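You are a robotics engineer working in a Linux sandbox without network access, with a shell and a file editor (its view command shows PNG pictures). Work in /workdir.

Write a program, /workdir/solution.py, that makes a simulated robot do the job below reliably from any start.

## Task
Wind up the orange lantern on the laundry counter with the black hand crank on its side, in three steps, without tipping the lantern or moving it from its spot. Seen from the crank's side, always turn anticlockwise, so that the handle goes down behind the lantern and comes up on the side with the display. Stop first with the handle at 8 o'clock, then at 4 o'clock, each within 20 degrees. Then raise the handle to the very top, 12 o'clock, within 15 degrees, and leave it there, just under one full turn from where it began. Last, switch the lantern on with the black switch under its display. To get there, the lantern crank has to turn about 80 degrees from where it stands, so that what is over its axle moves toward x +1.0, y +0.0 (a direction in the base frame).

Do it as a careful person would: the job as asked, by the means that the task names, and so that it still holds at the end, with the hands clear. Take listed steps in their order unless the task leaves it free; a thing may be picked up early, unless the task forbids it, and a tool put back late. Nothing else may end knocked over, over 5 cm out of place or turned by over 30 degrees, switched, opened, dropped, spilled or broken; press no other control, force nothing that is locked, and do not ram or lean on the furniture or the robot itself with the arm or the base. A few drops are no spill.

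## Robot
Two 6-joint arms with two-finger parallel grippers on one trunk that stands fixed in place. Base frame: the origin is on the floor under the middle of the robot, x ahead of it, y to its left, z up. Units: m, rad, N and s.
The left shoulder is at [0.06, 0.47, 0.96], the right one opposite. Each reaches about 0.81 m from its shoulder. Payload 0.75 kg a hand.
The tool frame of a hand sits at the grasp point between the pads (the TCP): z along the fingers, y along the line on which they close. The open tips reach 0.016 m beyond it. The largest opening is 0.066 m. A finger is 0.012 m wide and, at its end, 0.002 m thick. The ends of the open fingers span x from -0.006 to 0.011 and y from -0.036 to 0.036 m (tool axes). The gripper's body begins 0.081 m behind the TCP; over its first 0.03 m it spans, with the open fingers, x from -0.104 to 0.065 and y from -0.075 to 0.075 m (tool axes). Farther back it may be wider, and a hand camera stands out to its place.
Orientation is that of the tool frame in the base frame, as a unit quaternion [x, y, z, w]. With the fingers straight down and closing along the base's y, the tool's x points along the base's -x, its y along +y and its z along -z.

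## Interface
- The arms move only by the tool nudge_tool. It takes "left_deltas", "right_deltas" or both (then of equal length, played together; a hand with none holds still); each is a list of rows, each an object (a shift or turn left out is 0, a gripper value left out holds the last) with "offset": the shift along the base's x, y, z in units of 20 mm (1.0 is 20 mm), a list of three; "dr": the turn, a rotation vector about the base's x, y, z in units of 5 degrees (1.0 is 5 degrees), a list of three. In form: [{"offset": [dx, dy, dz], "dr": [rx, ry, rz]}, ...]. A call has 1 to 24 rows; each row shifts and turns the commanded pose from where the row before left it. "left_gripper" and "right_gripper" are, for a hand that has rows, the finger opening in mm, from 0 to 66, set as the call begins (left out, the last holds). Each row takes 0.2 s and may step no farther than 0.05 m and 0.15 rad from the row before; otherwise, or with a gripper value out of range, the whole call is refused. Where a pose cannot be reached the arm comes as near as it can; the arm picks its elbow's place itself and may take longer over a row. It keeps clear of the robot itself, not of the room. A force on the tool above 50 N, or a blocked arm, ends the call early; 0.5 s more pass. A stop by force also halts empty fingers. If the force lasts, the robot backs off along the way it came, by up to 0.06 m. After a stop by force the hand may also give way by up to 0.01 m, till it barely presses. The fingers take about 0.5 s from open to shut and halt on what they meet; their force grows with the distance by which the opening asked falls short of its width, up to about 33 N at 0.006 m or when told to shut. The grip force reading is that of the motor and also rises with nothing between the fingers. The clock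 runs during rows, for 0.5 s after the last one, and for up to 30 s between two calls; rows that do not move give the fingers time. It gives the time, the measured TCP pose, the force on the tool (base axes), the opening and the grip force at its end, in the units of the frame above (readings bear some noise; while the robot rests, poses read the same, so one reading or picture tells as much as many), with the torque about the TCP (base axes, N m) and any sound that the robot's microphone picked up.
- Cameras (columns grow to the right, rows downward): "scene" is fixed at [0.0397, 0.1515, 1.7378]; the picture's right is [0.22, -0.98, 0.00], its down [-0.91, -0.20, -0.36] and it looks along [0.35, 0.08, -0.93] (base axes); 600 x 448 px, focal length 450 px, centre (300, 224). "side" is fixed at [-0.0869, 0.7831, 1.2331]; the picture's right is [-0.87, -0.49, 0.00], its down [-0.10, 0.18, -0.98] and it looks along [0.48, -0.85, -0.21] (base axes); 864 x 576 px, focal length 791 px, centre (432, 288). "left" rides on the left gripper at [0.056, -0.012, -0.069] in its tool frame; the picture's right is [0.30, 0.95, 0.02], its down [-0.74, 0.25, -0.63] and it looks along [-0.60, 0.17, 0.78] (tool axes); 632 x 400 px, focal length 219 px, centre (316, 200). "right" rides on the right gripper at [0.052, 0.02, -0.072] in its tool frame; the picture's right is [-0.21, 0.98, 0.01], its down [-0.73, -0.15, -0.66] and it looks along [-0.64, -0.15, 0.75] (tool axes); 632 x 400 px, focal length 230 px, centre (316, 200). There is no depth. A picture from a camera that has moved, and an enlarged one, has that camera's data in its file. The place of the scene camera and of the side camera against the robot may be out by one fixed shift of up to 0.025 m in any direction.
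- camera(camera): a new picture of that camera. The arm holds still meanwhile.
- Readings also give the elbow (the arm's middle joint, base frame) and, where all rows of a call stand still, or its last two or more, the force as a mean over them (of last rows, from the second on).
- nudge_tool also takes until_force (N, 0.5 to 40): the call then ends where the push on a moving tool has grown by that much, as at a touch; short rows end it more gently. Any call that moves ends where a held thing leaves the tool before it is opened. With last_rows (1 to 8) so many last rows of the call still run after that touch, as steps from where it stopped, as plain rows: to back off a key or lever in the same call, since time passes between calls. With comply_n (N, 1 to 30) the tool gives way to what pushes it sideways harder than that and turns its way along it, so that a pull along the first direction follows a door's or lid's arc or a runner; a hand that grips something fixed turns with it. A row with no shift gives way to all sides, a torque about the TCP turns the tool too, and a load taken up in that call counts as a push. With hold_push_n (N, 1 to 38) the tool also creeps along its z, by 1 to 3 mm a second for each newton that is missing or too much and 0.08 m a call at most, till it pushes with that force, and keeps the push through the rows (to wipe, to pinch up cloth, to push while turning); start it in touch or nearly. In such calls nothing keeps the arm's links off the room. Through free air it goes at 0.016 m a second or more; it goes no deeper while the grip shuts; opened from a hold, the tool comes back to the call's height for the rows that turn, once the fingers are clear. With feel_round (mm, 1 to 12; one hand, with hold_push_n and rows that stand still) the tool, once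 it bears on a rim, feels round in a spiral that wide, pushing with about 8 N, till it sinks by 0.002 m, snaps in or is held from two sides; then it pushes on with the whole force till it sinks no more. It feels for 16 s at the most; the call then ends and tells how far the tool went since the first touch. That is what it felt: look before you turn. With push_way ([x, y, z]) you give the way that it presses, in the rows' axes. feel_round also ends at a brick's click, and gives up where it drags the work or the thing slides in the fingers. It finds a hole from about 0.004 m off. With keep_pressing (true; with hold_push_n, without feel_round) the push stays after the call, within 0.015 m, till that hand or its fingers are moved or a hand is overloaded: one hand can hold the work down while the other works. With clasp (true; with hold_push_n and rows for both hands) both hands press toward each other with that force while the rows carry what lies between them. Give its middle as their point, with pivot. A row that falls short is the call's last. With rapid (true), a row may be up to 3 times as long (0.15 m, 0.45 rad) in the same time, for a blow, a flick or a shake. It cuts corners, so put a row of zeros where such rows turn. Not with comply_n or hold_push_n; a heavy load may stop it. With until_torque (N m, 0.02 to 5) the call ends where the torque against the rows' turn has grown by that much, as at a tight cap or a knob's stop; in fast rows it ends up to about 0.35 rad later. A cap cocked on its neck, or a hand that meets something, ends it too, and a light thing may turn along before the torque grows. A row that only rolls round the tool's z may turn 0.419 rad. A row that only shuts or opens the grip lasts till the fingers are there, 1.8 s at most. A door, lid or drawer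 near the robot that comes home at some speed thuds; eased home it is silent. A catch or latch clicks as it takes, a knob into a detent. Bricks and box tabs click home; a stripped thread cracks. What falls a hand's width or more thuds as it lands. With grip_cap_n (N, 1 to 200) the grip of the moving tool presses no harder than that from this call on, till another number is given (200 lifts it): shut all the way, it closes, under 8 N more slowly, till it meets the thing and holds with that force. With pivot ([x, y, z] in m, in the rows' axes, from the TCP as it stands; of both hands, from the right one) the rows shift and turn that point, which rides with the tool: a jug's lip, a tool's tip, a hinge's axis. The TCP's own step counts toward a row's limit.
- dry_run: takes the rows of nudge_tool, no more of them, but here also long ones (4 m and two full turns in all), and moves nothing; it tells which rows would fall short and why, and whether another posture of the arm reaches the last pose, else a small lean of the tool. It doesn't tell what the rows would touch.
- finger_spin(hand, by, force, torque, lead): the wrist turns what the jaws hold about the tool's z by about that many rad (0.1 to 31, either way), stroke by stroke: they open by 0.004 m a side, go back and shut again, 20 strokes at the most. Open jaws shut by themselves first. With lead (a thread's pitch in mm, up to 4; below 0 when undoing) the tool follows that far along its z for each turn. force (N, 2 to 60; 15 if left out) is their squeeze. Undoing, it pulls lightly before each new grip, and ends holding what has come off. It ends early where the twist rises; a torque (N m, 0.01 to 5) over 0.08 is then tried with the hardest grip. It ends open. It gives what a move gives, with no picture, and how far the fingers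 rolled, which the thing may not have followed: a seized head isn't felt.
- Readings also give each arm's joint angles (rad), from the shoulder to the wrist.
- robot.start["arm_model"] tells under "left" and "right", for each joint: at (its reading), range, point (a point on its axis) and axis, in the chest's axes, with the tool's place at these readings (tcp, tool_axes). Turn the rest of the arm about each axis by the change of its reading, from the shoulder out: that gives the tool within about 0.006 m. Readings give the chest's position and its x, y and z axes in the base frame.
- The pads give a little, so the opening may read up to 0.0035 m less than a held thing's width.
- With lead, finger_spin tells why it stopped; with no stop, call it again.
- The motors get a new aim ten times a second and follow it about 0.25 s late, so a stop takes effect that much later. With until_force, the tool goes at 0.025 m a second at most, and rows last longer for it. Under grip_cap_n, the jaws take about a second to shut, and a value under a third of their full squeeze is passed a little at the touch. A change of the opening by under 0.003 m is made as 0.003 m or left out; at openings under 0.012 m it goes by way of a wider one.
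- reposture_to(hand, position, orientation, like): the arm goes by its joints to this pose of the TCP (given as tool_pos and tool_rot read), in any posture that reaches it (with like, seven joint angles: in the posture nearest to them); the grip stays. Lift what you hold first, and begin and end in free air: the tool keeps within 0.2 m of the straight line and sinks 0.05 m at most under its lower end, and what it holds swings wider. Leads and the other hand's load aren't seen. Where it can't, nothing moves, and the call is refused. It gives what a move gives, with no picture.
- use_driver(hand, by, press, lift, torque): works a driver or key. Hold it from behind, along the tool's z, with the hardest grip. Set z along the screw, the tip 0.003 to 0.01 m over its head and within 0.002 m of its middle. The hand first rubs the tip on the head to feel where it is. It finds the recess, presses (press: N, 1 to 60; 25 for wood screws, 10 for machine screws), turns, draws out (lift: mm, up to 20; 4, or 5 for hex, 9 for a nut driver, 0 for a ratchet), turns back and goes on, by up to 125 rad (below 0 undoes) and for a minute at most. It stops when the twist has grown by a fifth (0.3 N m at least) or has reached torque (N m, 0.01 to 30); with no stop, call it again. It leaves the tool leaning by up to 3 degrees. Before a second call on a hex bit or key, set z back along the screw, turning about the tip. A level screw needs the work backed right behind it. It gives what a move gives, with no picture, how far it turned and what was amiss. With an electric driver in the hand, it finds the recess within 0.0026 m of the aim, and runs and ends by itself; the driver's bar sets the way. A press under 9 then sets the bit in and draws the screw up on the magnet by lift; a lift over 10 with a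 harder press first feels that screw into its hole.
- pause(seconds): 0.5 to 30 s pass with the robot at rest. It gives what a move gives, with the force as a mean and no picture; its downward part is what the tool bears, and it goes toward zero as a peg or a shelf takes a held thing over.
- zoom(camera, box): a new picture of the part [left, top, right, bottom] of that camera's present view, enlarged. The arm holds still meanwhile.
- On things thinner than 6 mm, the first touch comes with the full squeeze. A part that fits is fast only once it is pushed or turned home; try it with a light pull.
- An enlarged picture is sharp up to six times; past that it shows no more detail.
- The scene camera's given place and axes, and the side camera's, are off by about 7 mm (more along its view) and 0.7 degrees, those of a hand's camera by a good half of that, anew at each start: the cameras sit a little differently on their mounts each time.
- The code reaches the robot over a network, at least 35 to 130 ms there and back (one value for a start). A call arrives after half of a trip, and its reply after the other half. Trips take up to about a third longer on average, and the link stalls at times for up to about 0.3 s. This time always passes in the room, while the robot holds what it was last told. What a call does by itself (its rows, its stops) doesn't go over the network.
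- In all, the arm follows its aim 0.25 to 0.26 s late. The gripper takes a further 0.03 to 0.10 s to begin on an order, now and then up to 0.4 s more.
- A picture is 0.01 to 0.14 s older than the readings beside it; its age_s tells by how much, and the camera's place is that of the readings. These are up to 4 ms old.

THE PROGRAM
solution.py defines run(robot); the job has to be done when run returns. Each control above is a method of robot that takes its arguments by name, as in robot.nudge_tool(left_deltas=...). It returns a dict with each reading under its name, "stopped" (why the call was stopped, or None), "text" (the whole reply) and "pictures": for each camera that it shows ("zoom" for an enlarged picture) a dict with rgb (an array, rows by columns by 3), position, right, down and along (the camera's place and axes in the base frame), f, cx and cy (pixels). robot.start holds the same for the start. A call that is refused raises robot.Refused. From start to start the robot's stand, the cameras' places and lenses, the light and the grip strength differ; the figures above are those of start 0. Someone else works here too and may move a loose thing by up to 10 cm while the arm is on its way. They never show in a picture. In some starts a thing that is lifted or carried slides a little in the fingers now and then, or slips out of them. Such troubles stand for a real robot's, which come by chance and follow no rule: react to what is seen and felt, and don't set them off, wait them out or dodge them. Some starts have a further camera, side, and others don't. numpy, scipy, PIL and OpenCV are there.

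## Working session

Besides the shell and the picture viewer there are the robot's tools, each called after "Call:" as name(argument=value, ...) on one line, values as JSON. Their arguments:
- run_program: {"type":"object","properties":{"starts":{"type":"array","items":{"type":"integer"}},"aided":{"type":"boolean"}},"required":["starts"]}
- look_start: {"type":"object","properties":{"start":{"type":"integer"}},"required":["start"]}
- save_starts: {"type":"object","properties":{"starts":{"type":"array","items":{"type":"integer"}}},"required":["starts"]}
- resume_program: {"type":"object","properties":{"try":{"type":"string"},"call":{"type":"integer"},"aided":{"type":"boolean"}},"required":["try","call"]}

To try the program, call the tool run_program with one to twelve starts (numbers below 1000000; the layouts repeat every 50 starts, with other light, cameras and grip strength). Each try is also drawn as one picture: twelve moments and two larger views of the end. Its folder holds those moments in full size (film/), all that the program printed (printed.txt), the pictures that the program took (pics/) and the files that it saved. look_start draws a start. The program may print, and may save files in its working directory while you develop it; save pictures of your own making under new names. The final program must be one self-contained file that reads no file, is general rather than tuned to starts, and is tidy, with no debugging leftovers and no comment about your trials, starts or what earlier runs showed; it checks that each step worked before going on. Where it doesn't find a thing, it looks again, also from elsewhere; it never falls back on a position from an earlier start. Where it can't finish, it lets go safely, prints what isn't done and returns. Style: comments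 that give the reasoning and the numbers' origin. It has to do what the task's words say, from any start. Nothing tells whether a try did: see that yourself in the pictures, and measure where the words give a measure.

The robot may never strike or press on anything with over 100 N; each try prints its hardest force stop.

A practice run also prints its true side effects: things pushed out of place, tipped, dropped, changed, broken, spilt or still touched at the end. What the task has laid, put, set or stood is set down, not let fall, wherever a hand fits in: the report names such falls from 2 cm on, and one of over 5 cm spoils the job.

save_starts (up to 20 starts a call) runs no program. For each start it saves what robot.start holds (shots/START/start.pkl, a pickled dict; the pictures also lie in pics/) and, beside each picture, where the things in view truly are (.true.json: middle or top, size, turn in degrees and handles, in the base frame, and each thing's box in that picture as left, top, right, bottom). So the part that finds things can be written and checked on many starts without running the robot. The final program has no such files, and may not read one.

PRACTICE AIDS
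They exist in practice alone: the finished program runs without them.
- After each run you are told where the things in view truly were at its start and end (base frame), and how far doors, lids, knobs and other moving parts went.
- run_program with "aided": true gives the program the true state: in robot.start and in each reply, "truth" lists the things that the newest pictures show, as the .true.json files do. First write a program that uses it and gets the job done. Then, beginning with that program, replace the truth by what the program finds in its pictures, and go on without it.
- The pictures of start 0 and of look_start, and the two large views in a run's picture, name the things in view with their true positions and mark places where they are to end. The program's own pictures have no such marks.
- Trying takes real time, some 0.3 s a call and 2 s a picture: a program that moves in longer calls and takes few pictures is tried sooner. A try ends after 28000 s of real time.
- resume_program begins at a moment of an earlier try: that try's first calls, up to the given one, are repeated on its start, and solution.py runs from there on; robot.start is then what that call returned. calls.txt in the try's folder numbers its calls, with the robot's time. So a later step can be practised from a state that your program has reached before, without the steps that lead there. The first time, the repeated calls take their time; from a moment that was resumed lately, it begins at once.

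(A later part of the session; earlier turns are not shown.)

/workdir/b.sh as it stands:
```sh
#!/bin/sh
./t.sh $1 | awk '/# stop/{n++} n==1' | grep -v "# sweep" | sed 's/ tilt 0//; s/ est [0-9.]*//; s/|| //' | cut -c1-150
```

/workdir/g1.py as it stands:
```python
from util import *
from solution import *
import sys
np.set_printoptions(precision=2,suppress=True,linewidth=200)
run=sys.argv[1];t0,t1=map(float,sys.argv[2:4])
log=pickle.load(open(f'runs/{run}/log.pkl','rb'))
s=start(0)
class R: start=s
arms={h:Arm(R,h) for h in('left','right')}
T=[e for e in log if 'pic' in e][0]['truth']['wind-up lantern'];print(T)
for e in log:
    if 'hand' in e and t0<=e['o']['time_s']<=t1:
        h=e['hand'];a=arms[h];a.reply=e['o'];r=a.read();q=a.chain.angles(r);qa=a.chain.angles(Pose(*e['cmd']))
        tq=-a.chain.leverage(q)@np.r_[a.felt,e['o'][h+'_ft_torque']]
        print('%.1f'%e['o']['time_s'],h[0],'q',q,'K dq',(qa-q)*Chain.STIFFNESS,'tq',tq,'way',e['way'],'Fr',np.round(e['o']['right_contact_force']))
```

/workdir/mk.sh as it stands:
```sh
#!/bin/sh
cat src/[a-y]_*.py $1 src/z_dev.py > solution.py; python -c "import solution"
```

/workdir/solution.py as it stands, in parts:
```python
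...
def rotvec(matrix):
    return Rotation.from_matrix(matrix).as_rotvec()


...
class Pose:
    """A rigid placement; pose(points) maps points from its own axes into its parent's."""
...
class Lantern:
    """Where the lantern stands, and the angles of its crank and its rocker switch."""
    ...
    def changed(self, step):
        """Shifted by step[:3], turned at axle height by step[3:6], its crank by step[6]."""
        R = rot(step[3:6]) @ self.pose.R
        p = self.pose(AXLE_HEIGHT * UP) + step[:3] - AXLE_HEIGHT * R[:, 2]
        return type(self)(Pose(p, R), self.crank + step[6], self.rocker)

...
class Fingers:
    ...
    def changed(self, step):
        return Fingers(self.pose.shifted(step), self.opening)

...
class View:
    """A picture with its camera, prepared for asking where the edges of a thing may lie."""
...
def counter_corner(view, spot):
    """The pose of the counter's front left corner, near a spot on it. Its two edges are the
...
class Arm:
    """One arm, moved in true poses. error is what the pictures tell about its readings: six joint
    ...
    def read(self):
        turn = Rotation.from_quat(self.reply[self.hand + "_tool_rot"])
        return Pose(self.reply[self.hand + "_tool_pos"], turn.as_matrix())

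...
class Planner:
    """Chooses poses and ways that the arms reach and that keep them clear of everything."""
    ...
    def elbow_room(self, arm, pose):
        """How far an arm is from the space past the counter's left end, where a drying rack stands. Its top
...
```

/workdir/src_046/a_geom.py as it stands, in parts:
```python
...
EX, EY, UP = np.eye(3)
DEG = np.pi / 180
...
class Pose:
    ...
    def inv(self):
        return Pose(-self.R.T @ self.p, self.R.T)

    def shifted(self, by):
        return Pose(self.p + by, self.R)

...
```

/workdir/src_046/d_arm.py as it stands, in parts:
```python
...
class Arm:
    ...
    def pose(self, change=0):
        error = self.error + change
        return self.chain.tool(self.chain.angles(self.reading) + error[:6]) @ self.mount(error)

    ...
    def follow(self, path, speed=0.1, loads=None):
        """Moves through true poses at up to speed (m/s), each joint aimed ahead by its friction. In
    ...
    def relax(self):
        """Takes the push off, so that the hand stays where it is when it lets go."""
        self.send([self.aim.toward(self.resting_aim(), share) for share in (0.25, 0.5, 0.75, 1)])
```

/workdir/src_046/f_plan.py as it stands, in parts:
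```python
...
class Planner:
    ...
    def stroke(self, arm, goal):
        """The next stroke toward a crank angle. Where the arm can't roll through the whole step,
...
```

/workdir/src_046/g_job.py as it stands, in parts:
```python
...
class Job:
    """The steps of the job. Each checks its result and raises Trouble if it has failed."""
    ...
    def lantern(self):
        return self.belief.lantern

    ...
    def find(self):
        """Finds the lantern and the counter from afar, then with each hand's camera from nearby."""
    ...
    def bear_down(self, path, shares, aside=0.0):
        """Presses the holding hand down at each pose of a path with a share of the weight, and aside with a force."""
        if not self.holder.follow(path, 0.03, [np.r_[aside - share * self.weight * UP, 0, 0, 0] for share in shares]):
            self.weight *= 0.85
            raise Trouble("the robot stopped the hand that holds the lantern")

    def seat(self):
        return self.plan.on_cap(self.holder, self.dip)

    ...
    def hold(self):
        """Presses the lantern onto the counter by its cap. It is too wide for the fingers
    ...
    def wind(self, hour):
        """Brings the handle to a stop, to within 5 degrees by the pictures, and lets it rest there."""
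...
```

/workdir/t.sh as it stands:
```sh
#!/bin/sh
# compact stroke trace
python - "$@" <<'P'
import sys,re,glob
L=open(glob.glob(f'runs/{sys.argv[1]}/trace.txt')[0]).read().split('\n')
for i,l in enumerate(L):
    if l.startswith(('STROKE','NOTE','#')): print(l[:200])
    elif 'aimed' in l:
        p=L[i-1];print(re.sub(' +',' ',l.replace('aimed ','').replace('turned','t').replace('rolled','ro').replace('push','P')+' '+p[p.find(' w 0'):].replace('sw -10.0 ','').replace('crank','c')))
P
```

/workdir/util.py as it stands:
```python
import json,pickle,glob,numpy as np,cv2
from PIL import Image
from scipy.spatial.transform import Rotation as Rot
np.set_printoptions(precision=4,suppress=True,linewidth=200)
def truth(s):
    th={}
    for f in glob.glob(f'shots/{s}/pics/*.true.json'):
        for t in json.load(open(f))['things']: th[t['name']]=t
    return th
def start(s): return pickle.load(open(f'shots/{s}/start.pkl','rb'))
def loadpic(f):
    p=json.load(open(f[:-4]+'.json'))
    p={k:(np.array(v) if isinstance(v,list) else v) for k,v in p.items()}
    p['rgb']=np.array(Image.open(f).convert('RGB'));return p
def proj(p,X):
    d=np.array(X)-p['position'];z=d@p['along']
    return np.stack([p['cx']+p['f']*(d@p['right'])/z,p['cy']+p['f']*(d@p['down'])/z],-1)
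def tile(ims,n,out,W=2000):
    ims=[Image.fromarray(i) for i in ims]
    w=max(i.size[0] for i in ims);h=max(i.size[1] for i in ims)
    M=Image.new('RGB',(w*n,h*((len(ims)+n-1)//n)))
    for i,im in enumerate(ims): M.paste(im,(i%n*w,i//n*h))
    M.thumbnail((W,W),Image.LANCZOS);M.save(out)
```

```bash
cd /workdir && ./b.sh $(ls runs | tail -1)
```

```text
# stop 119.44631468807776 crank 119.4 sw -10.0 d[ 0 -1] yaw +0
STROKE 38/62:30 e10 True
 8.0 t 5.7 ro 10.4 P [8.4 0. 0. ] felt [8.9 0.3 0.4] r 47.8 a 77.2 w 0.0157 c 124.9 d[ 0 -1] yaw +0
 13.7 t 10.7 ro 20.9 P [ 9.3 -0.1 -0.2] felt [ 9.6 -0.1 -0.8] r 48.5 a 77.5 w 0.0154 c 129.0 d[ 0 -1] yaw +0
 18.7 t 18.0 ro 31.2 P [10.5 -0.1 0.2] felt [10.2 -0.4 3.3] r 49.1 a 77.2 w 0.0154 c 135.9 d[ 0 -1] yaw +0
 26.0 t 27.5 ro 41.4 P [10.8 0.1 -1.4] felt [ 9.5 -0.8 4.6] r 49.2 a 77.5 w 0.0151 c 145.3 d[ 0 -1] yaw +0
 30.1 t 31.2 ro 46.1 P [10.2 0.5 -3.7] felt [ 8.3 0.8 -0.1] r 49.2 a 77.5 w 0.0151 c 148.7 d[ 0 -1] yaw +0
#   sweep q0.71 crank 148.6 sup 0.61 106 crank 148.8 sw -10.0 d[ 0 -1] yaw +0
# seat [0.3 0.5 0.8] crank 148.8 sw -10.0 d[ 0 -1] yaw +0
STROKE 34/62:46 e3 True
 8.0 t 6.5 ro 10.2 P [8.4 0. 0. ] felt [6.8 0.9 0.2] r 45.5 a 75.7 w 0.0168 c 156.2 d[ 0 -1] yaw +0
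 14.5 t 15.5 ro 20.3 P [ 9. -0.4 -0.1] felt [ 5.9 -2. -2.2] r 45.6 a 75.7 w 0.0171 c 165.3 d[ 0 -1] yaw +0
 23.5 t 25.2 ro 30.2 P [8.6 0.5 1. ] felt [ 6.8 -1.2 -0.1] r 45.6 a 75.7 w 0.0168 c 175.2 d[ 0 -1] yaw +0
 33.2 t 31.2 ro 40.3 P [7.9 1.1 1. ] felt [ 6.4 -0.6 1.1] r 46.1 a 75.7 w 0.0165 c 181.2 d[ 0 -1] yaw +0
 39.2 t 39.2 ro 50.5 P [8.7 1.4 0.5] felt [ 5.3 -1.6 1.7] r 46.6 a 75.8 w 0.0165 c 189.2 d[ 0 -1] yaw +0
 45.7 t 43.4 ro 59.1 P [ 8.7 2.2 -0.4] felt [6.8 2.8 4.1] r 47.2 a 76.3 w 0.016 c 193.6 d[ 0 -1] yaw +0
#   sweep q0.62 crank 193.3 sup 0.50 105 crank 193.6 sw -10.0 d[-1 -1] yaw -1
# seat [0.6 0.5 0.8] crank 193.6 sw -10.0 d[-1 -1] yaw -1
STROKE 34/58:47 e1 True
 8.0 t 8.4 ro 10.4 P [8.3 0. 0. ] felt [ 4.2 -1.4 -0.7] r 45.2 a 75.9 w 0.0168 c 201.6 d[-1 -1] yaw +0
 16.4 t 18.0 ro 20.7 P [8.2 0.7 0.4] felt [ 7.2 -2.2 -0.6] r 45.3 a 75.3 w 0.0168 c 211.4 d[-1 -1] yaw +0
 26.0 t 27.4 ro 31.0 P [7.5 1.8 0.7] felt [ 5.9 -0.1 0.3] r 45.3 a 75.7 w 0.0168 c 221.0 d[-1 -1] yaw +0
 35.4 t 32.0 ro 41.6 P [6.9 1.9 0.5] felt [ 6.4 -1.6 2.4] r 45.9 a 75.6 w 0.0165 c 226.2 d[-1 -1] yaw +0
 40.0 t 39.2 ro 51.9 P [ 8.3 2.7 -0.7] felt [ 8.3 -1. -1.3] r 46.0 a 75.9 w 0.0165 c 233.6 d[-1 -1] yaw +0
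#   sweep q0.70 crank 233.3 sup 0.55 65 crank 233.7 sw -10.0 d[-1 -1] yaw -1
# seat [0.4 0.6 0.8] crank 233.7 sw -10.0 d[-1 -1] yaw -1
STROKE 34/58:7 e10 True
 6.5 t 2.6 ro 7.8 P [7.8 0. 0. ] felt [ 9. -1.1 1.1] r 45.5 a 75.4 w 0.0157 c 236.8 d[ 0 -2] yaw +0
 6.5 t 6.4 ro 12.8 P [ 9.4 0.6 -0.5] felt [ 7.7 -0.7 1.8] r 45.8 a 75.2 w 0.0157 c 240.5 d[ 0 -2] yaw +0
#   sweep q0.70 crank 240.3 sup 0.57 74 crank 240.6 sw -10.0 d[ 0 -2] yaw +0
# seat [0.4 0.7 0.8] crank 240.6 sw -10.0 d[ 0 -2] yaw +0
```

```bash
cd /workdir && cat >> ov.py <<'P'
def run(robot):
    job=Job(robot);job.find();job.hold()
    job.hold_harder=lambda:None
    job.wind(8)
    H=job.holder;H.relax();H.follow([H.pose().shifted(0.01*UP)],0.04)
    job.weight=19;job.bear_down([H.pose()]+[job.seat()]*4,(0,0.15,0.4,0.7,1))
    try:
        for _ in range(4):
            if job.lantern.crank<233*DEG: job.stroke(240*DEG)
    except Trouble as t: print(t)
P
./mk.sh ov.py
```

```text
(no output)
```

Call:
run_program(starts=[102], aided=true)

```text
start 102: the program ran to its end; ended at 120 s after 78 calls; force stops 0; side effects: lantern is still touched; picture: runs/048_start102/film.png
truly, at the start (base frame, m): lantern crank middle [0.412, 0.158, 0.981], turned to 40.0 degrees (shut 0.0, open 360.0); lantern switch middle [0.418, 0.064, 0.919], turned to -10.0 degrees (shut -10.0, open 10.0); wind-up lantern middle [0.447, 0.104, 0.986], turned -37.0 degrees; canvas shoe middle [0.469, -0.239, 0.912], turned 3.0 degrees; hand towel middle [0.466, 0.59, 0.936], its own corners [[0.298, 0.548, 0.818], [0.617, 0.595, 0.808], [0.627, 0.612, 0.84], [0.311, 0.596, 0.82]], 12% lying open; shoe dryer button middle [0.575, -0.266, 0.895], slid to -0.0 (shut 0.0, open 0.003); tea towel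 middle [0.61, 0.521, 1.188], its own corners [[0.467, 0.502, 1.085], [0.741, 0.519, 1.094], [0.746, 0.55, 1.087], [0.476, 0.523, 1.096]], 12% lying open
truly, at the end (base frame, m): lantern crank middle [0.386, 0.127, 0.927], turned to 145.7 degrees (shut 0.0, open 360.0); lantern switch middle [0.383, 0.036, 0.919], turned to -10.0 degrees (shut -10.0, open 10.0); wind-up lantern middle [0.417, 0.072, 0.986], turned -43.0 degrees; canvas shoe middle [0.469, -0.239, 0.912], turned 3.0 degrees; sewing drawer middle [0.558, -0.117, 0.641], slid to 0.0 (shut 0.0, open 0.39); shoe dryer middle [0.729, -0.138, 0.945], turned -84.0 degrees
truly, parts that move: lantern crank turns from 0 (shut) to 360 (open) degrees: 40 at the start, 40 to 145.7 on the way, 145.7 at the end; lantern switch turns from -10 (shut) to 10 (open) degrees: -10 at the start, -10 to -10 on the way, -10 at the end; shoe dryer button slides from 0 (shut) to 3 (open) mm: -0 at the start, -0 to -0 on the way, -0 at the end; sewing drawer slides from 0 (shut) to 390 (open) mm: 0 at the start, 0 to 0 on the way, 0 at the end
The handle rests -1 degrees from 8 o'clock.
the holding hand is off the cap
{'tilt': 0, 'back': 1.1, 'top': 145.7, 'shift': 43, 'yaw': 7.0, 't': 118.5} || crank 145.7 sw -10.0 d[-30 -32] yaw -6 tilt 0 ['# LOOK AGAIN'] []
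```

```bash
cd /workdir && ./b.sh $(ls runs | tail -1) | grep -v sweep
```

```text
# stop 118.6622469310522 crank 118.7 sw -10.0 d[ 0 -1] yaw +0
STROKE 38/62:30 e10 True
 8.0 t 7.1 ro 10.5 P [8.2 0. 0. ] felt [ 8.5 0.9 -0.9] r 45.2 a 75.4 w 0.0168 c 125.2 d[-1 -3] yaw +0
 15.1 t 12.0 ro 20.9 P [ 8.5 -0.5 0.5] felt [ 9.4 -1.2 -2.3] r 46.0 a 75.8 w 0.0165 c 128.9 d[-2 -3] yaw +0
 20.0 t 19.2 ro 31.2 P [9.8 0.1 1.6] felt [ 8.8 -1.8 0.4] r 46.0 a 76.1 w 0.0162 c 134.9 d[-2 -3] yaw +0
 27.2 t 27.9 ro 41.7 P [10.1 1. 1.4] felt [ 7.1 -0.2 -2.2] r 45.4 a 77.4 w 0.0154 c 139.0 d[-8 -7] yaw -2
 30.3 t 32.9 ro 46.5 P [9.8 1.1 2.5] felt [ 7.2 0.5 -1.2] r 44.9 a 77.6 w 0.0146 c 139.5 d[-12 -10] yaw -4
# seat [8.3 6.4 1. ] crank 139.5 sw -10.0 d[-12 -10] yaw -4
STROKE 34/66:50 e3 True
 8.0 t 5.9 ro 10.9 P [7.9 0. 0. ] felt [ 7.8 3.9 -0.9] r 44.4 a 76.5 w 0.0168 c 142.2 d[-13 -12] yaw -3
 13.9 t 15.3 ro 21.7 P [ 8.7 -1.9 0.5] felt [ 7.6 2.9 -0.7] r 43.1 a 76.3 w 0.0168 c 145.4 d[-16 -16] yaw -3
 23.3 t 24.5 ro 32.0 P [ 8.2 -3.4 0.8] felt [6.1 0.2 0.7] r 42.5 a 75.7 w 0.0157 c 145.6 d[-22 -24] yaw -5
 32.5 t 34.1 ro 42.3 P [ 7.7 -3.5 0.4] felt [ 5.1 1.5 -0.7] r 42.9 a 76.1 w 0.0146 c 145.7 d[-28 -29] yaw -6
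 42.1 t 41.4 ro 52.4 P [ 7. -4.3 0.8] felt [5.4 0.2 0.2] r 44.4 a 76.0 w 0.014 c 145.7 d[-30 -32] yaw -6
# LOOK AGAIN
# seat [28.7 31.2  1. ] crank 145.7 sw -10.0 d[-30 -32] yaw -6
```

```bash
cd /workdir && python g1.py 046_start102 86 118 | cut -c1-175 | sed 's/q \[[^]]*\] //; s/  */ /g'; python - <<'P'
from util import *
log=pickle.load(open('runs/046_start102/log.pkl','rb'))
for e in log:
    if 'hand' in e and 86<e['o']['time_s']<118: print(e['o']['time_s'],e['o']['left_joint angles'],e['o']['left_contact_force'])
P
```

```text
{'name': 'wind-up lantern', 'centre': [0.447, 0.104, 0.986], 'size': [0.112, 0.112, 0.222], 'yaw': -37.0, 'tilt': 0, 'foot_top_z': [0.875, 1.097]}
86.2 l K dq [-1.36 -4.24 -3.3 -1.11 -0.6 0.1 ] tq [-1.74 -0.24 -0.03 0.02 -0.4 -0.08] way [1 0 1 1 0 0] Fr [-4. -6. 26.]
87.5 l K dq [-1.89 -4.26 -3.46 -0.99 -1.06 0.12] tq [-1.34 -0.66 -0.45 0.26 -0.74 0.08] way [1 0 1 1 0 0] Fr [-4. -7. 27.]
88.9 l K dq [-2.39 -4.27 -3.56 -0.63 -1.59 0.07] tq [-3.43 -0.05 0.04 0.11 -1.11 -0.08] way [1 0 1 1 0 0] Fr [-2. -5. 28.]
90.2 l K dq [-3.3 -4.19 -3.23 -0.2 -1.34 -0.03] tq [-2.38 0.46 -0.31 0.11 -1.31 -0.07] way [1 0 1 1 0 0] Fr [-3. -4. 28.]
91.6 l K dq [-3.69 -4.24 -2.75 0.99 -1.85 -0.17] tq [-3.02 0.26 0.4 0.02 -1.05 -0.09] way [1 0 1 1 0 0] Fr [-3. -3. 28.]
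93.0 l K dq [-4.93 -4.14 -3.44 -0.5 -1.36 0.13] tq [-3.24 0.49 0.38 0.21 -1.62 0.05] way [1 0 1 1 0 0] Fr [-3. -4. 29.]
94.3 l K dq [-5.56 -4.22 -4.08 -1.46 -1.7 0.29] tq [-3.78 0.37 0.83 0.31 -1.78 0.17] way [1 0 1 1 0 0] Fr [-2. -5. 29.]
95.7 l K dq [-6.17 -4.29 -4.49 -1.58 -2.05 0.32] tq [-5.28 0.21 1.08 0.12 -1.93 -0.06] way [1 0 1 1 0 0] Fr [-4. -4. 28.]
97.0 l K dq [-6.65 -4.28 -4.62 -1.5 -2.37 0.27] tq [-4.7 0.34 0.38 0.4 -2.26 0.15] way [1 0 1 1 0 0] Fr [-3. -4. 28.]
98.4 l K dq [-7.32 -4.23 -4.36 -0.95 -2.35 0.17] tq [-5.54 0.39 -0.03 0.32 -2.32 -0.01] way [1 0 1 1 0 0] Fr [-2. -6. 28.]
99.8 l K dq [-7.65 -4.05 -4.4 -0.89 -1.86 0.18] tq [-5.23 0.54 -1.38 0.51 -2.43 0.01] way [1 0 1 1 0 0] Fr [-3. -6. 29.]
101.1 l K dq [ 0.51 -3.61 -4.07 -2.98 1.81 0.33] tq [ 1.26 -0.37 0.69 -0.05 0.76 0.1 ] way [1 0 1 1 0 0] Fr [-2. -3. 30.]
102.5 l K dq [ 1.84 -3.82 -3.36 -1.91 1.38 0.2 ] tq [ 0.83 0.26 1.05 -0.3 0.56 -0.09] way [1 0 1 1 0 0] Fr [-1. -1. 30.]
103.8 l K dq [ 2.46 -3.66 -3.6 -2.2 1.73 0.26] tq [ 1.53 -0.01 0.2 -0.17 0.94 -0.03] way [1 0 1 1 0 0] Fr [-1. 1. 29.]
105.2 l K dq [ 3.5 -3.94 -3.49 -2.34 1.37 0.29] tq [ 4.16 0.21 1.01 -0.25 1.46 0.14] way [1 0 1 1 0 0] Fr [-0. -1. 28.]
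106.5 l K dq [ 4.27 -3.95 -3.16 -1.67 1.55 0.09] tq [ 3.7 0.22 0.91 -0.24 1.55 0.12] way [1 0 1 1 0 0] Fr [ 0. 0. 28.]
107.9 l K dq [ 4.8 -3.84 -2.64 -1.03 2.21 -0.03] tq [ 3.7 0.15 -0.53 -0.19 1.67 -0.04] way [1 0 1 1 0 0] Fr [-0. -0. 28.]
109.3 l K dq [ 5.14 -4.32 -2.73 -2.37 2.39 0.23] tq [ 4.99 -0.29 0.38 -0.31 2.37 0.05] way [1 0 1 1 0 0] Fr [-1. 0. 30.]
110.6 l K dq [ 5.81 -4.52 -2.19 -2.19 2.5 0.19] tq [ 4.84 -0.2 -0.18 -0.34 2.24 -0.05] way [1 0 1 1 0 0] Fr [-1. 1. 30.]
112.0 l K dq [ 6.47 -4.49 -2.38 -1.7 2.19 0.14] tq [ 4.9 -0.54 0.98 -0.56 2.32 -0.1 ] way [1 0 1 1 0 0] Fr [-1. 0. 28.]
113.3 l K dq [ 6.9 -4.47 -2.33 -1.91 2.56 0.15] tq [ 6.32 0.14 1.7 -0.55 2.29 0.09] way [1 0 1 1 0 0] Fr [-0. 1. 29.]
114.7 l K dq [ 7.19 -4.35 -2.13 -1.37 2.92 0.01] tq [ 6.68 0.26 0.47 -0.36 2.27 0.1 ] way [1 0 1 1 0 0] Fr [ 1. 2. 29.]
116.0 l K dq [ 0. -4.46 -2.29 -0.67 -0.15 0.1 ] tq [ 0.72 0.23 -0.25 0.1 -0.07 0.09] way [1 0 1 1 0 0] Fr [-2. -2. 28.]
117.4 l K dq [-0.04 -4.36 -2.35 -0.64 -0.11 0.1 ] tq [ 0.51 -0.74 -1.92 0.33 0.33 0.08] way [1 0 1 1 0 0] Fr [-0. -0. 28.]
86.2 [0.827, 0.056, 0.0, 2.232, -1.943, 0.387, 1.691] [3.8, 2.6, -0.3]
87.5 [0.827, 0.058, 0.0, 2.232, -1.939, 0.389, 1.689] [1.5, 1.0, -1.7]
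88.9 [0.829, 0.056, 0.0, 2.234, -1.943, 0.391, 1.693] [6.2, 5.2, 0.1]
90.2 [0.829, 0.056, 0.0, 2.232, -1.936, 0.389, 1.682] [1.4, 4.6, 0.6]
91.6 [0.829, 0.056, 0.0, 2.231, -1.929, 0.389, 1.677] [5.8, 4.4, 0.7]
93.0 [0.827, 0.056, 0.0, 2.232, -1.939, 0.384, 1.695] [4.4, 4.3, 0.8]
94.3 [0.827, 0.056, 0.0, 2.234, -1.955, 0.384, 1.712] [6.6, 3.8, 0.5]
95.7 [0.827, 0.056, 0.0, 2.234, -1.953, 0.384, 1.71] [11.2, 6.1, 0.7]
97.0 [0.829, 0.056, 0.0, 2.234, -1.951, 0.386, 1.703] [6.7, 5.9, 0.2]
98.4 [0.829, 0.056, 0.0, 2.234, -1.951, 0.384, 1.703] [7.6, 8.7, 0.6]
99.8 [0.831, 0.056, 0.0, 2.234, -1.951, 0.377, 1.703] [2.7, 11.0, 0.6]
101.1 [0.834, 0.058, 0.0, 2.234, -1.95, 0.386, 1.705] [0.9, -3.9, -0.3]
102.5 [0.838, 0.058, 0.0, 2.234, -1.948, 0.389, 1.705] [1.7, -2.4, 1.0]
103.8 [0.84, 0.058, 0.0, 2.234, -1.944, 0.394, 1.705] [-1.1, -2.1, 0.4]
105.2 [0.84, 0.058, 0.0, 2.236, -1.948, 0.394, 1.71] [-4.8, -8.1, 0.4]
106.5 [0.84, 0.058, 0.0, 2.234, -1.934, 0.394, 1.688] [-3.8, -6.8, 0.7]
107.9 [0.84, 0.058, 0.0, 2.234, -1.93, 0.394, 1.682] [-7.1, -3.5, 0.6]
109.3 [0.838, 0.059, 0.0, 2.234, -1.943, 0.394, 1.702] [-5.6, -8.1, 0.0]
110.6 [0.836, 0.059, 0.0, 2.234, -1.946, 0.394, 1.703] [-7.0, -6.4, 0.0]
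112.0 [0.836, 0.059, 0.0, 2.234, -1.936, 0.398, 1.693] [-3.1, -9.5, -0.7]
113.3 [0.834, 0.059, 0.0, 2.234, -1.936, 0.4, 1.693] [-6.1, -12.7, 0.2]
114.7 [0.833, 0.059, 0.0, 2.234, -1.93, 0.4, 1.686] [-10.6, -10.7, 0.3]
116.0 [0.831, 0.061, 0.0, 2.234, -1.939, 0.398, 1.698] [-3.1, -0.7, 0.2]
117.4 [0.831, 0.061, 0.0, 2.234, -1.939, 0.398, 1.698] [-4.6, 1.8, -1.7]
```

```bash
cd /workdir && grep -n -B8 -A6 "leant" runs/043_start1213/trace.txt | sed 's/sw -10.0 //; s/  */ /g' | cut -c1-170; python g1.py 043_start1213 100 125 | cut -c1-160; cat room.py | head -40
```

```text
66- 82.7 l 4 err [ 0. 0.2 -0.3] [-0.2 0.6 0.3] F [-10 7 2] w 0.0144 || crank 84.6 d[-3 -4] yaw +17 tilt 0
67- 84.0 l 3 {'left_gripper': 40.0} err [0.2 0.2 0. ] [-0.3 0.2 0.3] F [-9 8 2] w 0.0403 || crank 84.6 d[-3 -4] yaw +17 tilt 0
68- pic 18 q0.50 n205 [0.4 0.9 0. ] [ 0.2 -0.1 0.5 -0.5] crank 85.8 sup 0.48 149 chi 0 || crank 84.6 d[-3 -4] yaw +17 tilt 0
69-# sweep q0.50 crank 85.8 sup 0.48 149 || crank 84.6 d[-3 -4] yaw +17 tilt 0
70-# seat [4. 1.3 2.1] || crank 84.6 d[-3 -4] yaw +17 tilt 0
71-STROKE 50/70:11 e2 False
72- 88.5 l 8 err [ 0.6 0.2 -6.4] [ 0.1 0.4 -0. ] F [ 18 -13 -7] w 0.0403 || crank 84.6 d[-3 -4] yaw +17 tilt 0
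73-105.4 l 51 err [0.1 0.8 2. ] [ 0.6 -0.4 0.1] F [ 15 -20 10] w 0.0403 || crank 84.6 d[-3 -4] yaw +17 tilt 0
74:NOTE None {'the left upper arm leant on something, up to 7 N': ''}
75:NOTE None {'the left upper arm leant on something, up to 17 N': ''}
76-115.0 l 28 err [-4.4 -5.3 6.8] [-0.2 -0.5 -0.7] F [-23 13 4] w 0.0403 || crank 84.6 d[-3 -4] yaw +17 tilt 0
77- pic 19 q0.59 n225 [-0.6 -0.4 -0.1] [-0.3 -0.4 0.1 0.2] crank 86.0 sup 0.49 88 chi 1 || crank 84.6 d[-3 -4] yaw +17 tilt 0
78:NOTE None {'the left upper arm leant on something, up to 8 N': ''}
79-118.3 l 9 err [ 1.9 1.7 -9.3] [0.3 0.3 0. ] F [ 25 -18 -7] w 0.0403 || crank 84.6 d[-3 -4] yaw +17 tilt 0
80- pic 20 q0.56 n203 [ 0.2 0.4 -0. ] [ 0.3 0. 0.1 -0. ] crank 86.0 sup 0.48 123 chi 0 || crank 84.6 d[-3 -4] yaw +17 tilt 0
81-120.1 l 2 err [ 0.4 1.5 -6.9] [0.3 0.7 0.1] F [10 -7 -7] w 0.0403 || crank 84.6 d[-3 -4] yaw +17 tilt 0
82-121.0 l 2 err [-0.8 0.3 -1.3] [0.1 0. 0. ] F [-1 1 -7] w 0.0403 || crank 84.6 d[-3 -4] yaw +17 tilt 0
83-122.7 l 4 {'left_gripper': 0} err [-0.4 -0.1 0. ] [ 0.1 -0.3 -0.2] F [-6 5 -1] w 0.0155 || crank 84.1 d[-3 -4] yaw +17 tilt 0
84-124.8 l 8 err [ 0.5 -0.2 5.4] [-1.2 1.3 0.5] F [-15 8 10] w 0.0148 || crank 84.2 d[-3 -4] yaw +17 tilt 0
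{'name': 'wind-up lantern', 'centre': [0.485, -0.095, 0.991], 'size': [0.112, 0.112, 0.222], 'yaw': -141.0, 'tilt': 0, 'foot_top_z': [0.88, 1.102]}
105.4 l q [-0.97  0.58  0.73 -0.01  1.29 -0.03] K dq [ 0.06 -9.36  5.05 -0.77 -1.32  0.02] tq [-0.31  1.62  6.45 -0.01  5.63  0.05] way [0 0 1 1 1 1] Fr [-13.  
115.0 l q [-0.56  1.19  0.55 -1.41  0.75  2.9 ] K dq [ 1.9  -0.19 -1.06 -1.14 -0.84  0.12] tq [ 4.74  3.32 -0.84 -0.17 -4.08 -0.09] way [1 1 0 0 0 1] Fr [-12.  
118.3 l q [-0.64  1.16  0.66 -1.49  0.65  2.98] K dq [ -1.08 -11.92   1.51  -0.    -0.82  -0.11] tq [-4.01 -5.11  0.6  -0.03  3.61 -0.08] way [0 0 1 0 0 1] Fr [
120.1 l q [-0.64  1.15  0.66 -1.47  0.65  2.95] K dq [ -1.07 -11.32  -0.81   0.02  -0.86  -0.04] tq [-1.47 -4.83 -1.45 -0.39  1.51 -0.01] way [0 0 1 1 0 0] Fr [
121.0 l q [-0.64  1.14  0.66 -1.47  0.65  2.96] K dq [-0.67 -9.93 -7.42  0.43 -0.49 -0.16] tq [ 0.28 -5.08 -3.27 -0.91 -0.36 -0.05] way [0 0 0 1 0 0] Fr [-13.  
122.7 l q [-0.64  1.14  0.66 -1.47  0.65  2.96] K dq [ -0.77 -10.55  -3.48  -0.2   -0.91  -0.1 ] tq [ 0.64 -0.33 -1.1  -0.28 -0.92 -0.02] way [0 0 0 1 0 0] Fr [
124.8 l q [-0.64  1.18  0.53 -1.21  0.72  2.59] K dq [ 0.29  5.19 -1.35  2.38  0.58 -0.12] tq [ 3.65  7.53  2.8   1.25 -1.91  0.07] way [1 1 0 1 1 0] Fr [-12.  
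from util import *
def pts(th):
    o={}
    for n in('tea towel','hand towel'):
        if n in th:
            for i,c in enumerate(th[n]['own_corners']): o[n,i]=c
    if 'shoe dryer button' in th: o['b']=th['shoe dryer button']['centre']
    if 'canvas shoe' in th: o['s']=th['canvas shoe']['centre']
    return o
P0=pts(truth(0))
def room(s):
    P=pts(truth(s));k=[k for k in P if k in P0]
    A=np.array([P0[i] for i in k]);B=np.array([P[i] for i in k]);a=A-A.mean(0);b=B-B.mean(0)
    ang=np.arctan2((a[:,0]*b[:,1]-a[:,1]*b[:,0]).sum(),(a[:,:2]*b[:,:2]).sum())
    if len(k)<3: ang=np.radians(truth(s)['canvas shoe']['yaw']-4)
    R=Rot.from_rotvec([0,0,ang]).as_matrix();t=B.mean(0)-R@A.mean(0)
    return R,t,np.abs(A@R.T+t-B).max()
def tri(obs):
    A=np.zeros((3,3));b=np.zeros(3);L=[]
    for s,c,u,v in obs:
        p=start(s)['pictures'][c];R,t,_=room(s)
        d=p['along']+p['right']*(u-p['cx'])/p['f']+p['down']*(v-p['cy'])/p['f'];d=R.T@d/np.linalg.norm(d);o=R.T@(p['position']-t)
        M=np.eye(3)-np.outer(d,d);A+=M;b+=M@o;L.append((M,o))
    X=np.linalg.solve(A,b);return X,[round(float(np.linalg.norm(M@(X-o))),3) for M,o in L]
if __name__=='__main__':
    top=tri([(17,'side',686,135),(24,'side',631,90),(15,'side',178,159),(9,'side',816,69)])
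    mid=tri([(17,'side',714,492),(24,'side',670,380),(10,'side',211,239),(8,'side',266,222)])
    cor=tri([(17,'scene',302,170),(25,'scene',297,191),(0,'scene',283,255),(0,'side',360,505),(8,'side',420,412)])
    print(top,mid,cor)
    y0=np.arctan2(0.12,0.99);R0=Rot.from_rotvec([0,0,y0]).as_matrix()
    print('rack in counter frame',R0.T@(top[0]-cor[0]),R0.T@(mid[0]-cor[0]),[R0.T@(np.array(c)-cor[0]) for c in truth(0)['tea towel']['own_corners']])
    for s in range(30):
        R,t,e=room(s);c=R@cor[0]+t;Rr=R@R0;L=truth(s)['wind-up lantern'];T=R@top[0]+t
        print(s,round(e,3),'yaw %.1f'%np.degrees(np.arctan2(Rr[1,0],Rr[0,0])),'corner',c.round(3),'lantern',(Rr.T@(L['centre']-c))[:2].round(3),L['yaw'],'rack',T.round(3),'az %.0f'%np.degrees(np.arctan2(T[1]-.47,T[0]-.06)),'lant az %.0f'%np.degrees(np.arctan2(L['centre'][1]-.47,L['centre'][0]-.06)),(T-L['centre'])[:2].round(3))
```

View /workdir/runs/043_start1213/film.png

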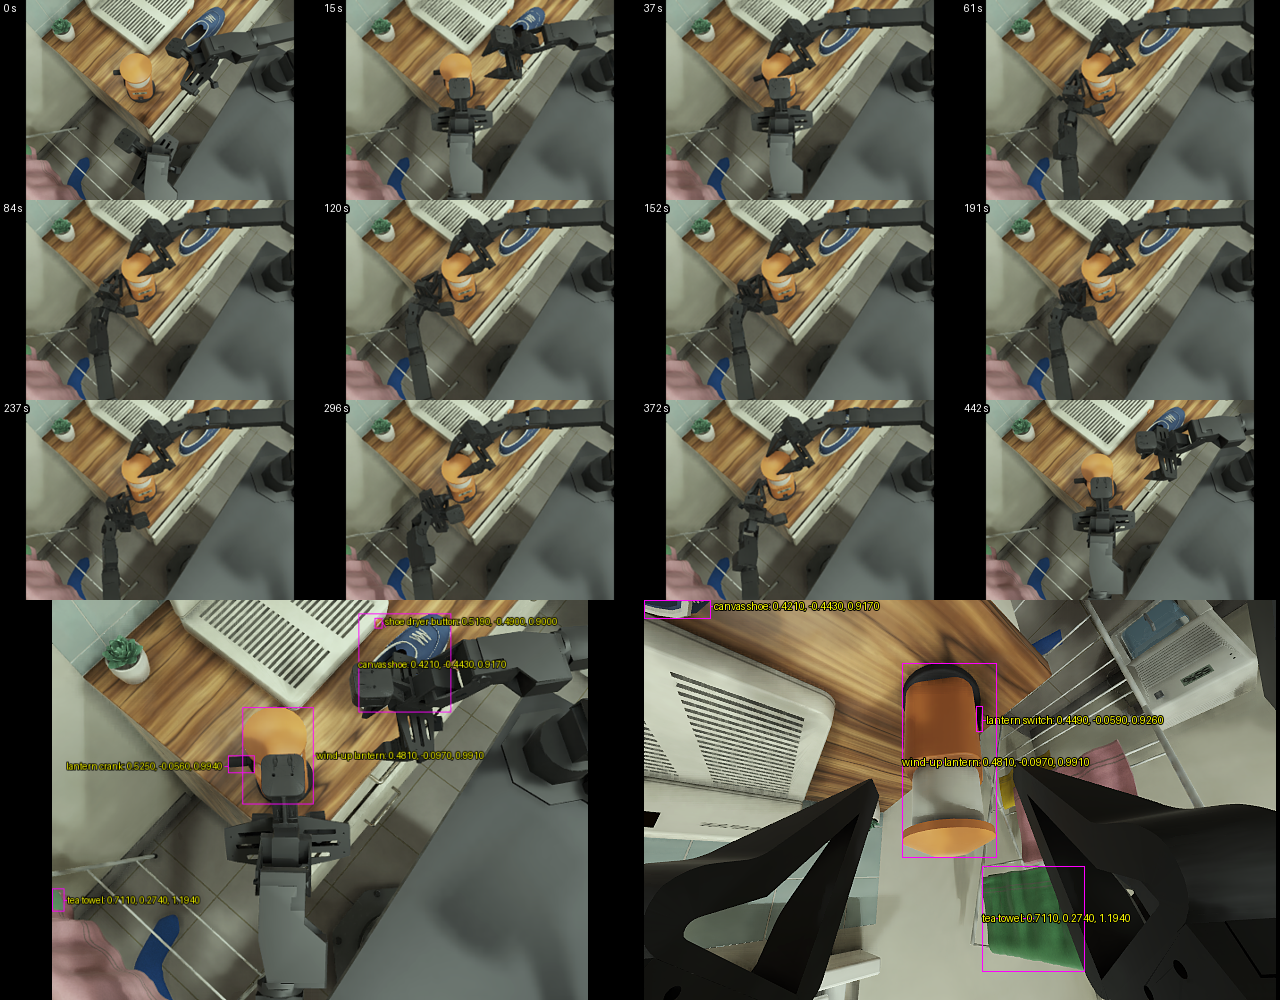

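```bash
cd /workdir && cat > g2.py <<'P'
from util import *
from solution import *
import sys
np.set_printoptions(precision=3,suppress=True,linewidth=200)
for run in sys.argv[1:]:
    log=pickle.load(open(f'runs/{run}/log.pkl','rb'))
    s=start(0)
    class R: start=s
    a=Arm(R,'left')
    pics=[e for e in log if 'pic' in e];T=pics[0]['truth']['wind-up lantern']
    g=pics[1]['guess'];seen=Lantern(Pose(g[0],g[1]),0).changed(pics[1]['step']).pose.p
    f=sorted(glob.glob(f'runs/{run}/pics/*scene.png'))[0]
    c=counter_corner(View(loadpic(f)),seen)
    g=pics[8]['guess'];c2=c.shifted(g[0]-seen)
    print(run,'corner',c2.p,'head %.1f'%(rotvec(c.R)[2]/DEG),'lantern belief-true',g[0]-T['centre']+[0,0,.111])
    P=Planner(None,c2);out=[]
    for e in log:
        if e.get('hand')=='left':
            a.reply=e['o'];r=P.elbow_room(a,a.read())
            if r<0.012 or 'leant' in e['o']['text']: out.append('%.0f:%.0f%s'%(e['o']['time_s'],r*1000,'L'*('leant' in e['o']['text'])))
    print(*out)
P
python g2.py 043_start1213 042_start13 041_start13 039_start63 038_start63; grep -l leant runs/0[34]*/trace.txt runs/0[34]*/calls.txt
```

```text
043_start1213 corner [0.373 0.018 0.882] head -5.0 lantern belief-true [0.005 0.003 0.002]
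77:11 79:11 88:12 115:-8L 118:8L 120:8 121:8 123:9 125:6 126:3 127:3 129:3 136:11 138:12 140:12 141:11 142:7 144:7 145:7 155:7 156:7 158:7 163:7 165:11 167:11 168:11 170:11 171:12 173:8 174:8 175:9 179:12 181:12 184:10 186:10 187:10 191:7 192:7 194:7 196:7 197:9 198:3 200:3 201:3 202:3 220:10 222:9 224:9 225:9 226:7 227:7 229:7 230:7 334:8
042_start13 corner [0.379 0.017 0.882] head -4.0 lantern belief-true [0.009 0.004 0.002]

041_start13 corner [0.335 0.108 0.882] head -4.0 lantern belief-true [-0.035  0.095  0.002]

039_start63 corner [0.377 0.02  0.879] head -5.5 lantern belief-true [ 0.005  0.003 -0.001]
48:8 122:11 142:3 182:9 183:9 184:9 188:9 191:9 193:9 194:9 195:6 197:6 198:6 217:9 219:9 220:8 222:7 223:8 224:5 226:5 227:5 333:10
038_start63 corner [0.376 0.019 0.88 ] head -5.5 lantern belief-true [ 0.005  0.003 -0.   ]
184:7 236:3 239:11 241:11 243:11 244:12 246:7 247:6 248:6 253:12 254:12 256:12 258:11 259:7 261:7 262:7 272:12 274:12 275:12 294:12 296:12 298:12 300:10 302:9 303:8 304:8 330:12 332:12 333:12 343:12 344:11 345:10 347:9 348:10
runs/043_start1072/trace.txt
runs/043_start1213/trace.txt
```

```bash
cd /workdir && cat > g3.py <<'P'
from util import *
import sys
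np.set_printoptions(precision=1,suppress=True,linewidth=200)
run=sys.argv[1];t0,t1=map(float,sys.argv[2:4])
log=pickle.load(open(f'runs/{run}/log.pkl','rb'));ref=None
for e in log:
    if 'hand' in e and t0<=e['o']['time_s']<=t1:
        o=e['o'];T={t['name']:t for t in o.get('truth',[])};L=T.get('wind-up lantern')
        if not L: continue
        R=Rot.from_euler('z',L['yaw']+90,degrees=True).as_matrix()
        now=np.array(o['right_tool_pos']),Rot.from_quat(o['right_tool_rot']),np.array(L['centre']),L['yaw']
        if ref is None: ref=now;R0=R
        print('%.1f'%o['time_s'],e['hand'][0],'holder',(now[0]-ref[0])@R0*1000,(now[1]*ref[1].inv()).as_rotvec(degrees=True)@R0,'lantern',((now[2]-ref[2])@R0*1000)[:2],now[3]-ref[3],'F',np.array(o['right_contact_force'])@R0,'c',T['lantern crank']['now'])
P
python g3.py 043_start102 103 148; python g3.py 048_start102 90 120
```

```text
103.7 l holder [0. 0. 0.] [0. 0. 0.] lantern [0. 0.] 0.0 F [-4.   0.3 32. ] c 117.4
104.8 l holder [0. 0. 0.] [0. 0. 0.] lantern [0. 0.] 0.0 F [-6.5 -0.9 32.7] c 123.9
106.0 l holder [0. 0. 0.] [0. 0. 0.] lantern [0. 0.] 0.0 F [-5.7 -0.6 31.4] c 128.7
107.1 l holder [0.1 0.1 0. ] [0. 0. 0.] lantern [0. 0.] 0.0 F [-6.3  0.2 32.9] c 136.5
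108.4 l holder [-0.   0.4  0. ] [-0.1  0.  -0.1] lantern [0. 0.] 0.0 F [-6.3 -0.3 32.1] c 144.8
109.7 l holder [-0.   0.4  0. ] [0. 0. 0.] lantern [0. 0.] 0.0 F [-14.5  -0.9  29.2] c 153.5
110.8 l holder [-0.   0.5 -0.1] [-0.2  0.   0.1] lantern [-1.4  0.2] 2.0 F [-12.8  -2.8  28.6] c 155.0
112.2 l holder [-0.   0.5 -0.1] [-0.3  0.1  0.1] lantern [-1.4  0.2] 2.0 F [-12.1  -1.4  28.4] c 155.0
113.5 l holder [-0.   0.5 -0.2] [-0.3  0.1  0.1] lantern [-1.4  0.2] 2.0 F [-12.9  -1.7  27.2] c 155.0
120.0 l holder [-0.   0.5 -0.2] [-0.3  0.1  0.1] lantern [-1.4  0.2] 2.0 F [-12.6  -1.2  29.3] c 155.0
122.5 l holder [-0.   0.5 -0.2] [-0.2  0.   0.1] lantern [-1.4  0.2] 2.0 F [-12.7  -0.4  27.2] c 154.6
123.8 l holder [-0.2 -0.8 -0.7] [-0.7  0.2  0.1] lantern [-4.6 -2.2] 6.0 F [-12.1  -0.5  28.2] c 155.0
125.0 l holder [-0.3 -0.6 -1.1] [-0.8  0.3  0.1] lantern [-6.8 -2.6] 8.0 F [-11.1  -1.7  30.1] c 155.5
126.2 l holder [-0.3 -0.6 -1.2] [-0.8  0.3  0.1] lantern [-8.2 -2.4] 9.0 F [-12.3  -0.3  29.2] c 159.7
127.3 l holder [-0.3 -0.4 -1.2] [-0.8  0.3  0.1] lantern [-8.2 -2.4] 9.0 F [-11.1   0.1  29. ] c 161.4
128.5 l holder [-0.2  0.2 -1.8] [-0.6  0.5  0. ] lantern [-11.6  -1.2] 9.0 F [-11.1   0.1  30.9] c 164.7
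129.8 l holder [-0.2  0.5 -1.8] [-0.5  0.6  0. ] lantern [-11.6  -1.2] 9.0 F [-9.6 -0.4 29.5] c 164.8
131.2 l holder [-0.2  0.3 -1.9] [-0.5  0.6  0. ] lantern [-11.6  -1.2] 9.0 F [-7.4 -0.  30.5] c 164.8
136.4 l holder [-0.2  0.3 -1.9] [-0.5  0.6  0. ] lantern [-11.6  -1.2] 9.0 F [-8.5 -0.2 32.4] c 164.8
138.5 l holder [-0.2  0.3 -1.9] [-0.5  0.6  0. ] lantern [-11.6  -1.2] 9.0 F [-7.4 -0.2 30.8] c 164.8
140.2 l holder [-0.2  0.4 -1.9] [-0.5  0.6  0. ] lantern [-11.6  -1.2] 9.0 F [-8.7 -0.1 30.7] c 164.9
141.6 l holder [ 0.  -1.5 -2.3] [-0.8  0.6 -0. ] lantern [-14.  -3.] 13.0 F [-9.4 -0.5 30.4] c 167.9
142.8 l holder [ 0.  -2.4 -3.2] [-1.   0.7 -0.1] lantern [-17.  -4.] 16.0 F [-7.4 -0.7 30.2] c 169.2
143.9 l holder [ 0.  -2.9 -3.5] [-1.2  0.8 -0.1] lantern [-18.6  -5.2] 17.0 F [-4.5  0.6 32.9] c 169.4
145.1 l holder [ 0.2 -3.5 -3.6] [-1.1  0.7  0.1] lantern [-19.4  -5.8] 18.0 F [-0.2  0.9 34.4] c 169.5
146.2 l holder [ 0.3 -3.7 -3.6] [-1.1  0.7  0.1] lantern [-19.4  -5.8] 18.0 F [-8.  -1.3 32.7] c 170.1
147.6 l holder [ 0.3 -3.3 -3.9] [-1.2  0.8 -0.1] lantern [-20.  -5.] 18.0 F [-6.9 -1.  32.9] c 170.1
91.3 l holder [0. 0. 0.] [0. 0. 0.] lantern [0. 0.] 0.0 F [15.2  2.2 20.2] c 118.6
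92.6 l holder [-0.1 -0.1  0. ] [-0.   0.  -0.1] lantern [0. 0.] 0.0 F [15.7  2.2 20.1] c 125.2
93.8 l holder [-0.2 -0.   0. ] [0. 0. 0.] lantern [-0.6  0.8] 0.0 F [14.1  3.  20.8] c 128.9
95.0 l holder [-0.6  0.5  0. ] [-0.1  0.1 -0. ] lantern [-0.6  0.8] 0.0 F [12.8  2.8 20.4] c 134.9
96.2 l holder [-1.1  2.  -0.8] [0.3 0.3 0. ] lantern [-7.4  3.2] -2.0 F [ 9.9  1.1 18.5] c 139.0
97.4 l holder [-1.5  3.2 -2.1] [0.4 0.5 0.1] lantern [-12.2   4.6] -4.0 F [ 7.5  1.4 18.2] c 139.5
98.8 l holder [-1.6  3.4 -2.1] [0.4 0.5 0.1] lantern [-12.2   4.6] -4.0 F [ 6.2  1.3 17.6] c 139.5
100.1 l holder [-1.6  3.4 -2.2] [0.4 0.5 0.1] lantern [-12.2   4.6] -4.0 F [ 7.9  2.3 17.1] c 139.5
106.2 l holder [-1.6  3.4 -2.2] [0.6 0.6 0.2] lantern [-12.2   4.6] -4.0 F [ 8.4  2.  18. ] c 139.6
108.1 l holder [-1.6  3.4 -2.2] [0.5 0.5 0. ] lantern [-12.2   4.6] -4.0 F [ 8.3  1.5 19.1] c 139.6
109.6 l holder [-1.5  3.2 -2.1] [0.6 0.5 0.1] lantern [-12.2   4.6] -5.0 F [ 7.5  2.2 19. ] c 140.2
111.0 l holder [-1.7  3.3 -2.5] [0.3 0.6 0.1] lantern [-14.4   4.2] -3.0 F [ 6.2  1.1 17.6] c 142.2
112.2 l holder [-1.9  3.4 -3.6] [0.2 0.7 0.1] lantern [-19.4   4.2] -3.0 F [ 4.6  2.5 16.8] c 145.4
113.4 l holder [-2.2  4.3 -6. ] [0.4 1.2 0. ] lantern [-29.4   4.1] -5.0 F [ 1.4  2.5 17.2] c 145.6
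114.6 l holder [-2.4  5.6 -7.4] [0.4 1.3 0.3] lantern [-37.    5.9] -6.0 F [ 1.   2.4 15.2] c 145.7
115.7 l holder [-2.4  5.6 -7.8] [0.4 1.3 0.2] lantern [-40.6   5.7] -6.0 F [-0.   2.9 14.1] c 145.7
117.1 l holder [-2.4  6.1 -8. ] [0.5 1.4 0.3] lantern [-40.6   5.7] -6.0 F [ 3.   2.4 14.8] c 145.7
118.5 l holder [-2.3  5.9 -8.2] [0.4 1.4 0.3] lantern [-40.6   5.7] -7.0 F [ 2.9  3.3 15. ] c 145.7
```

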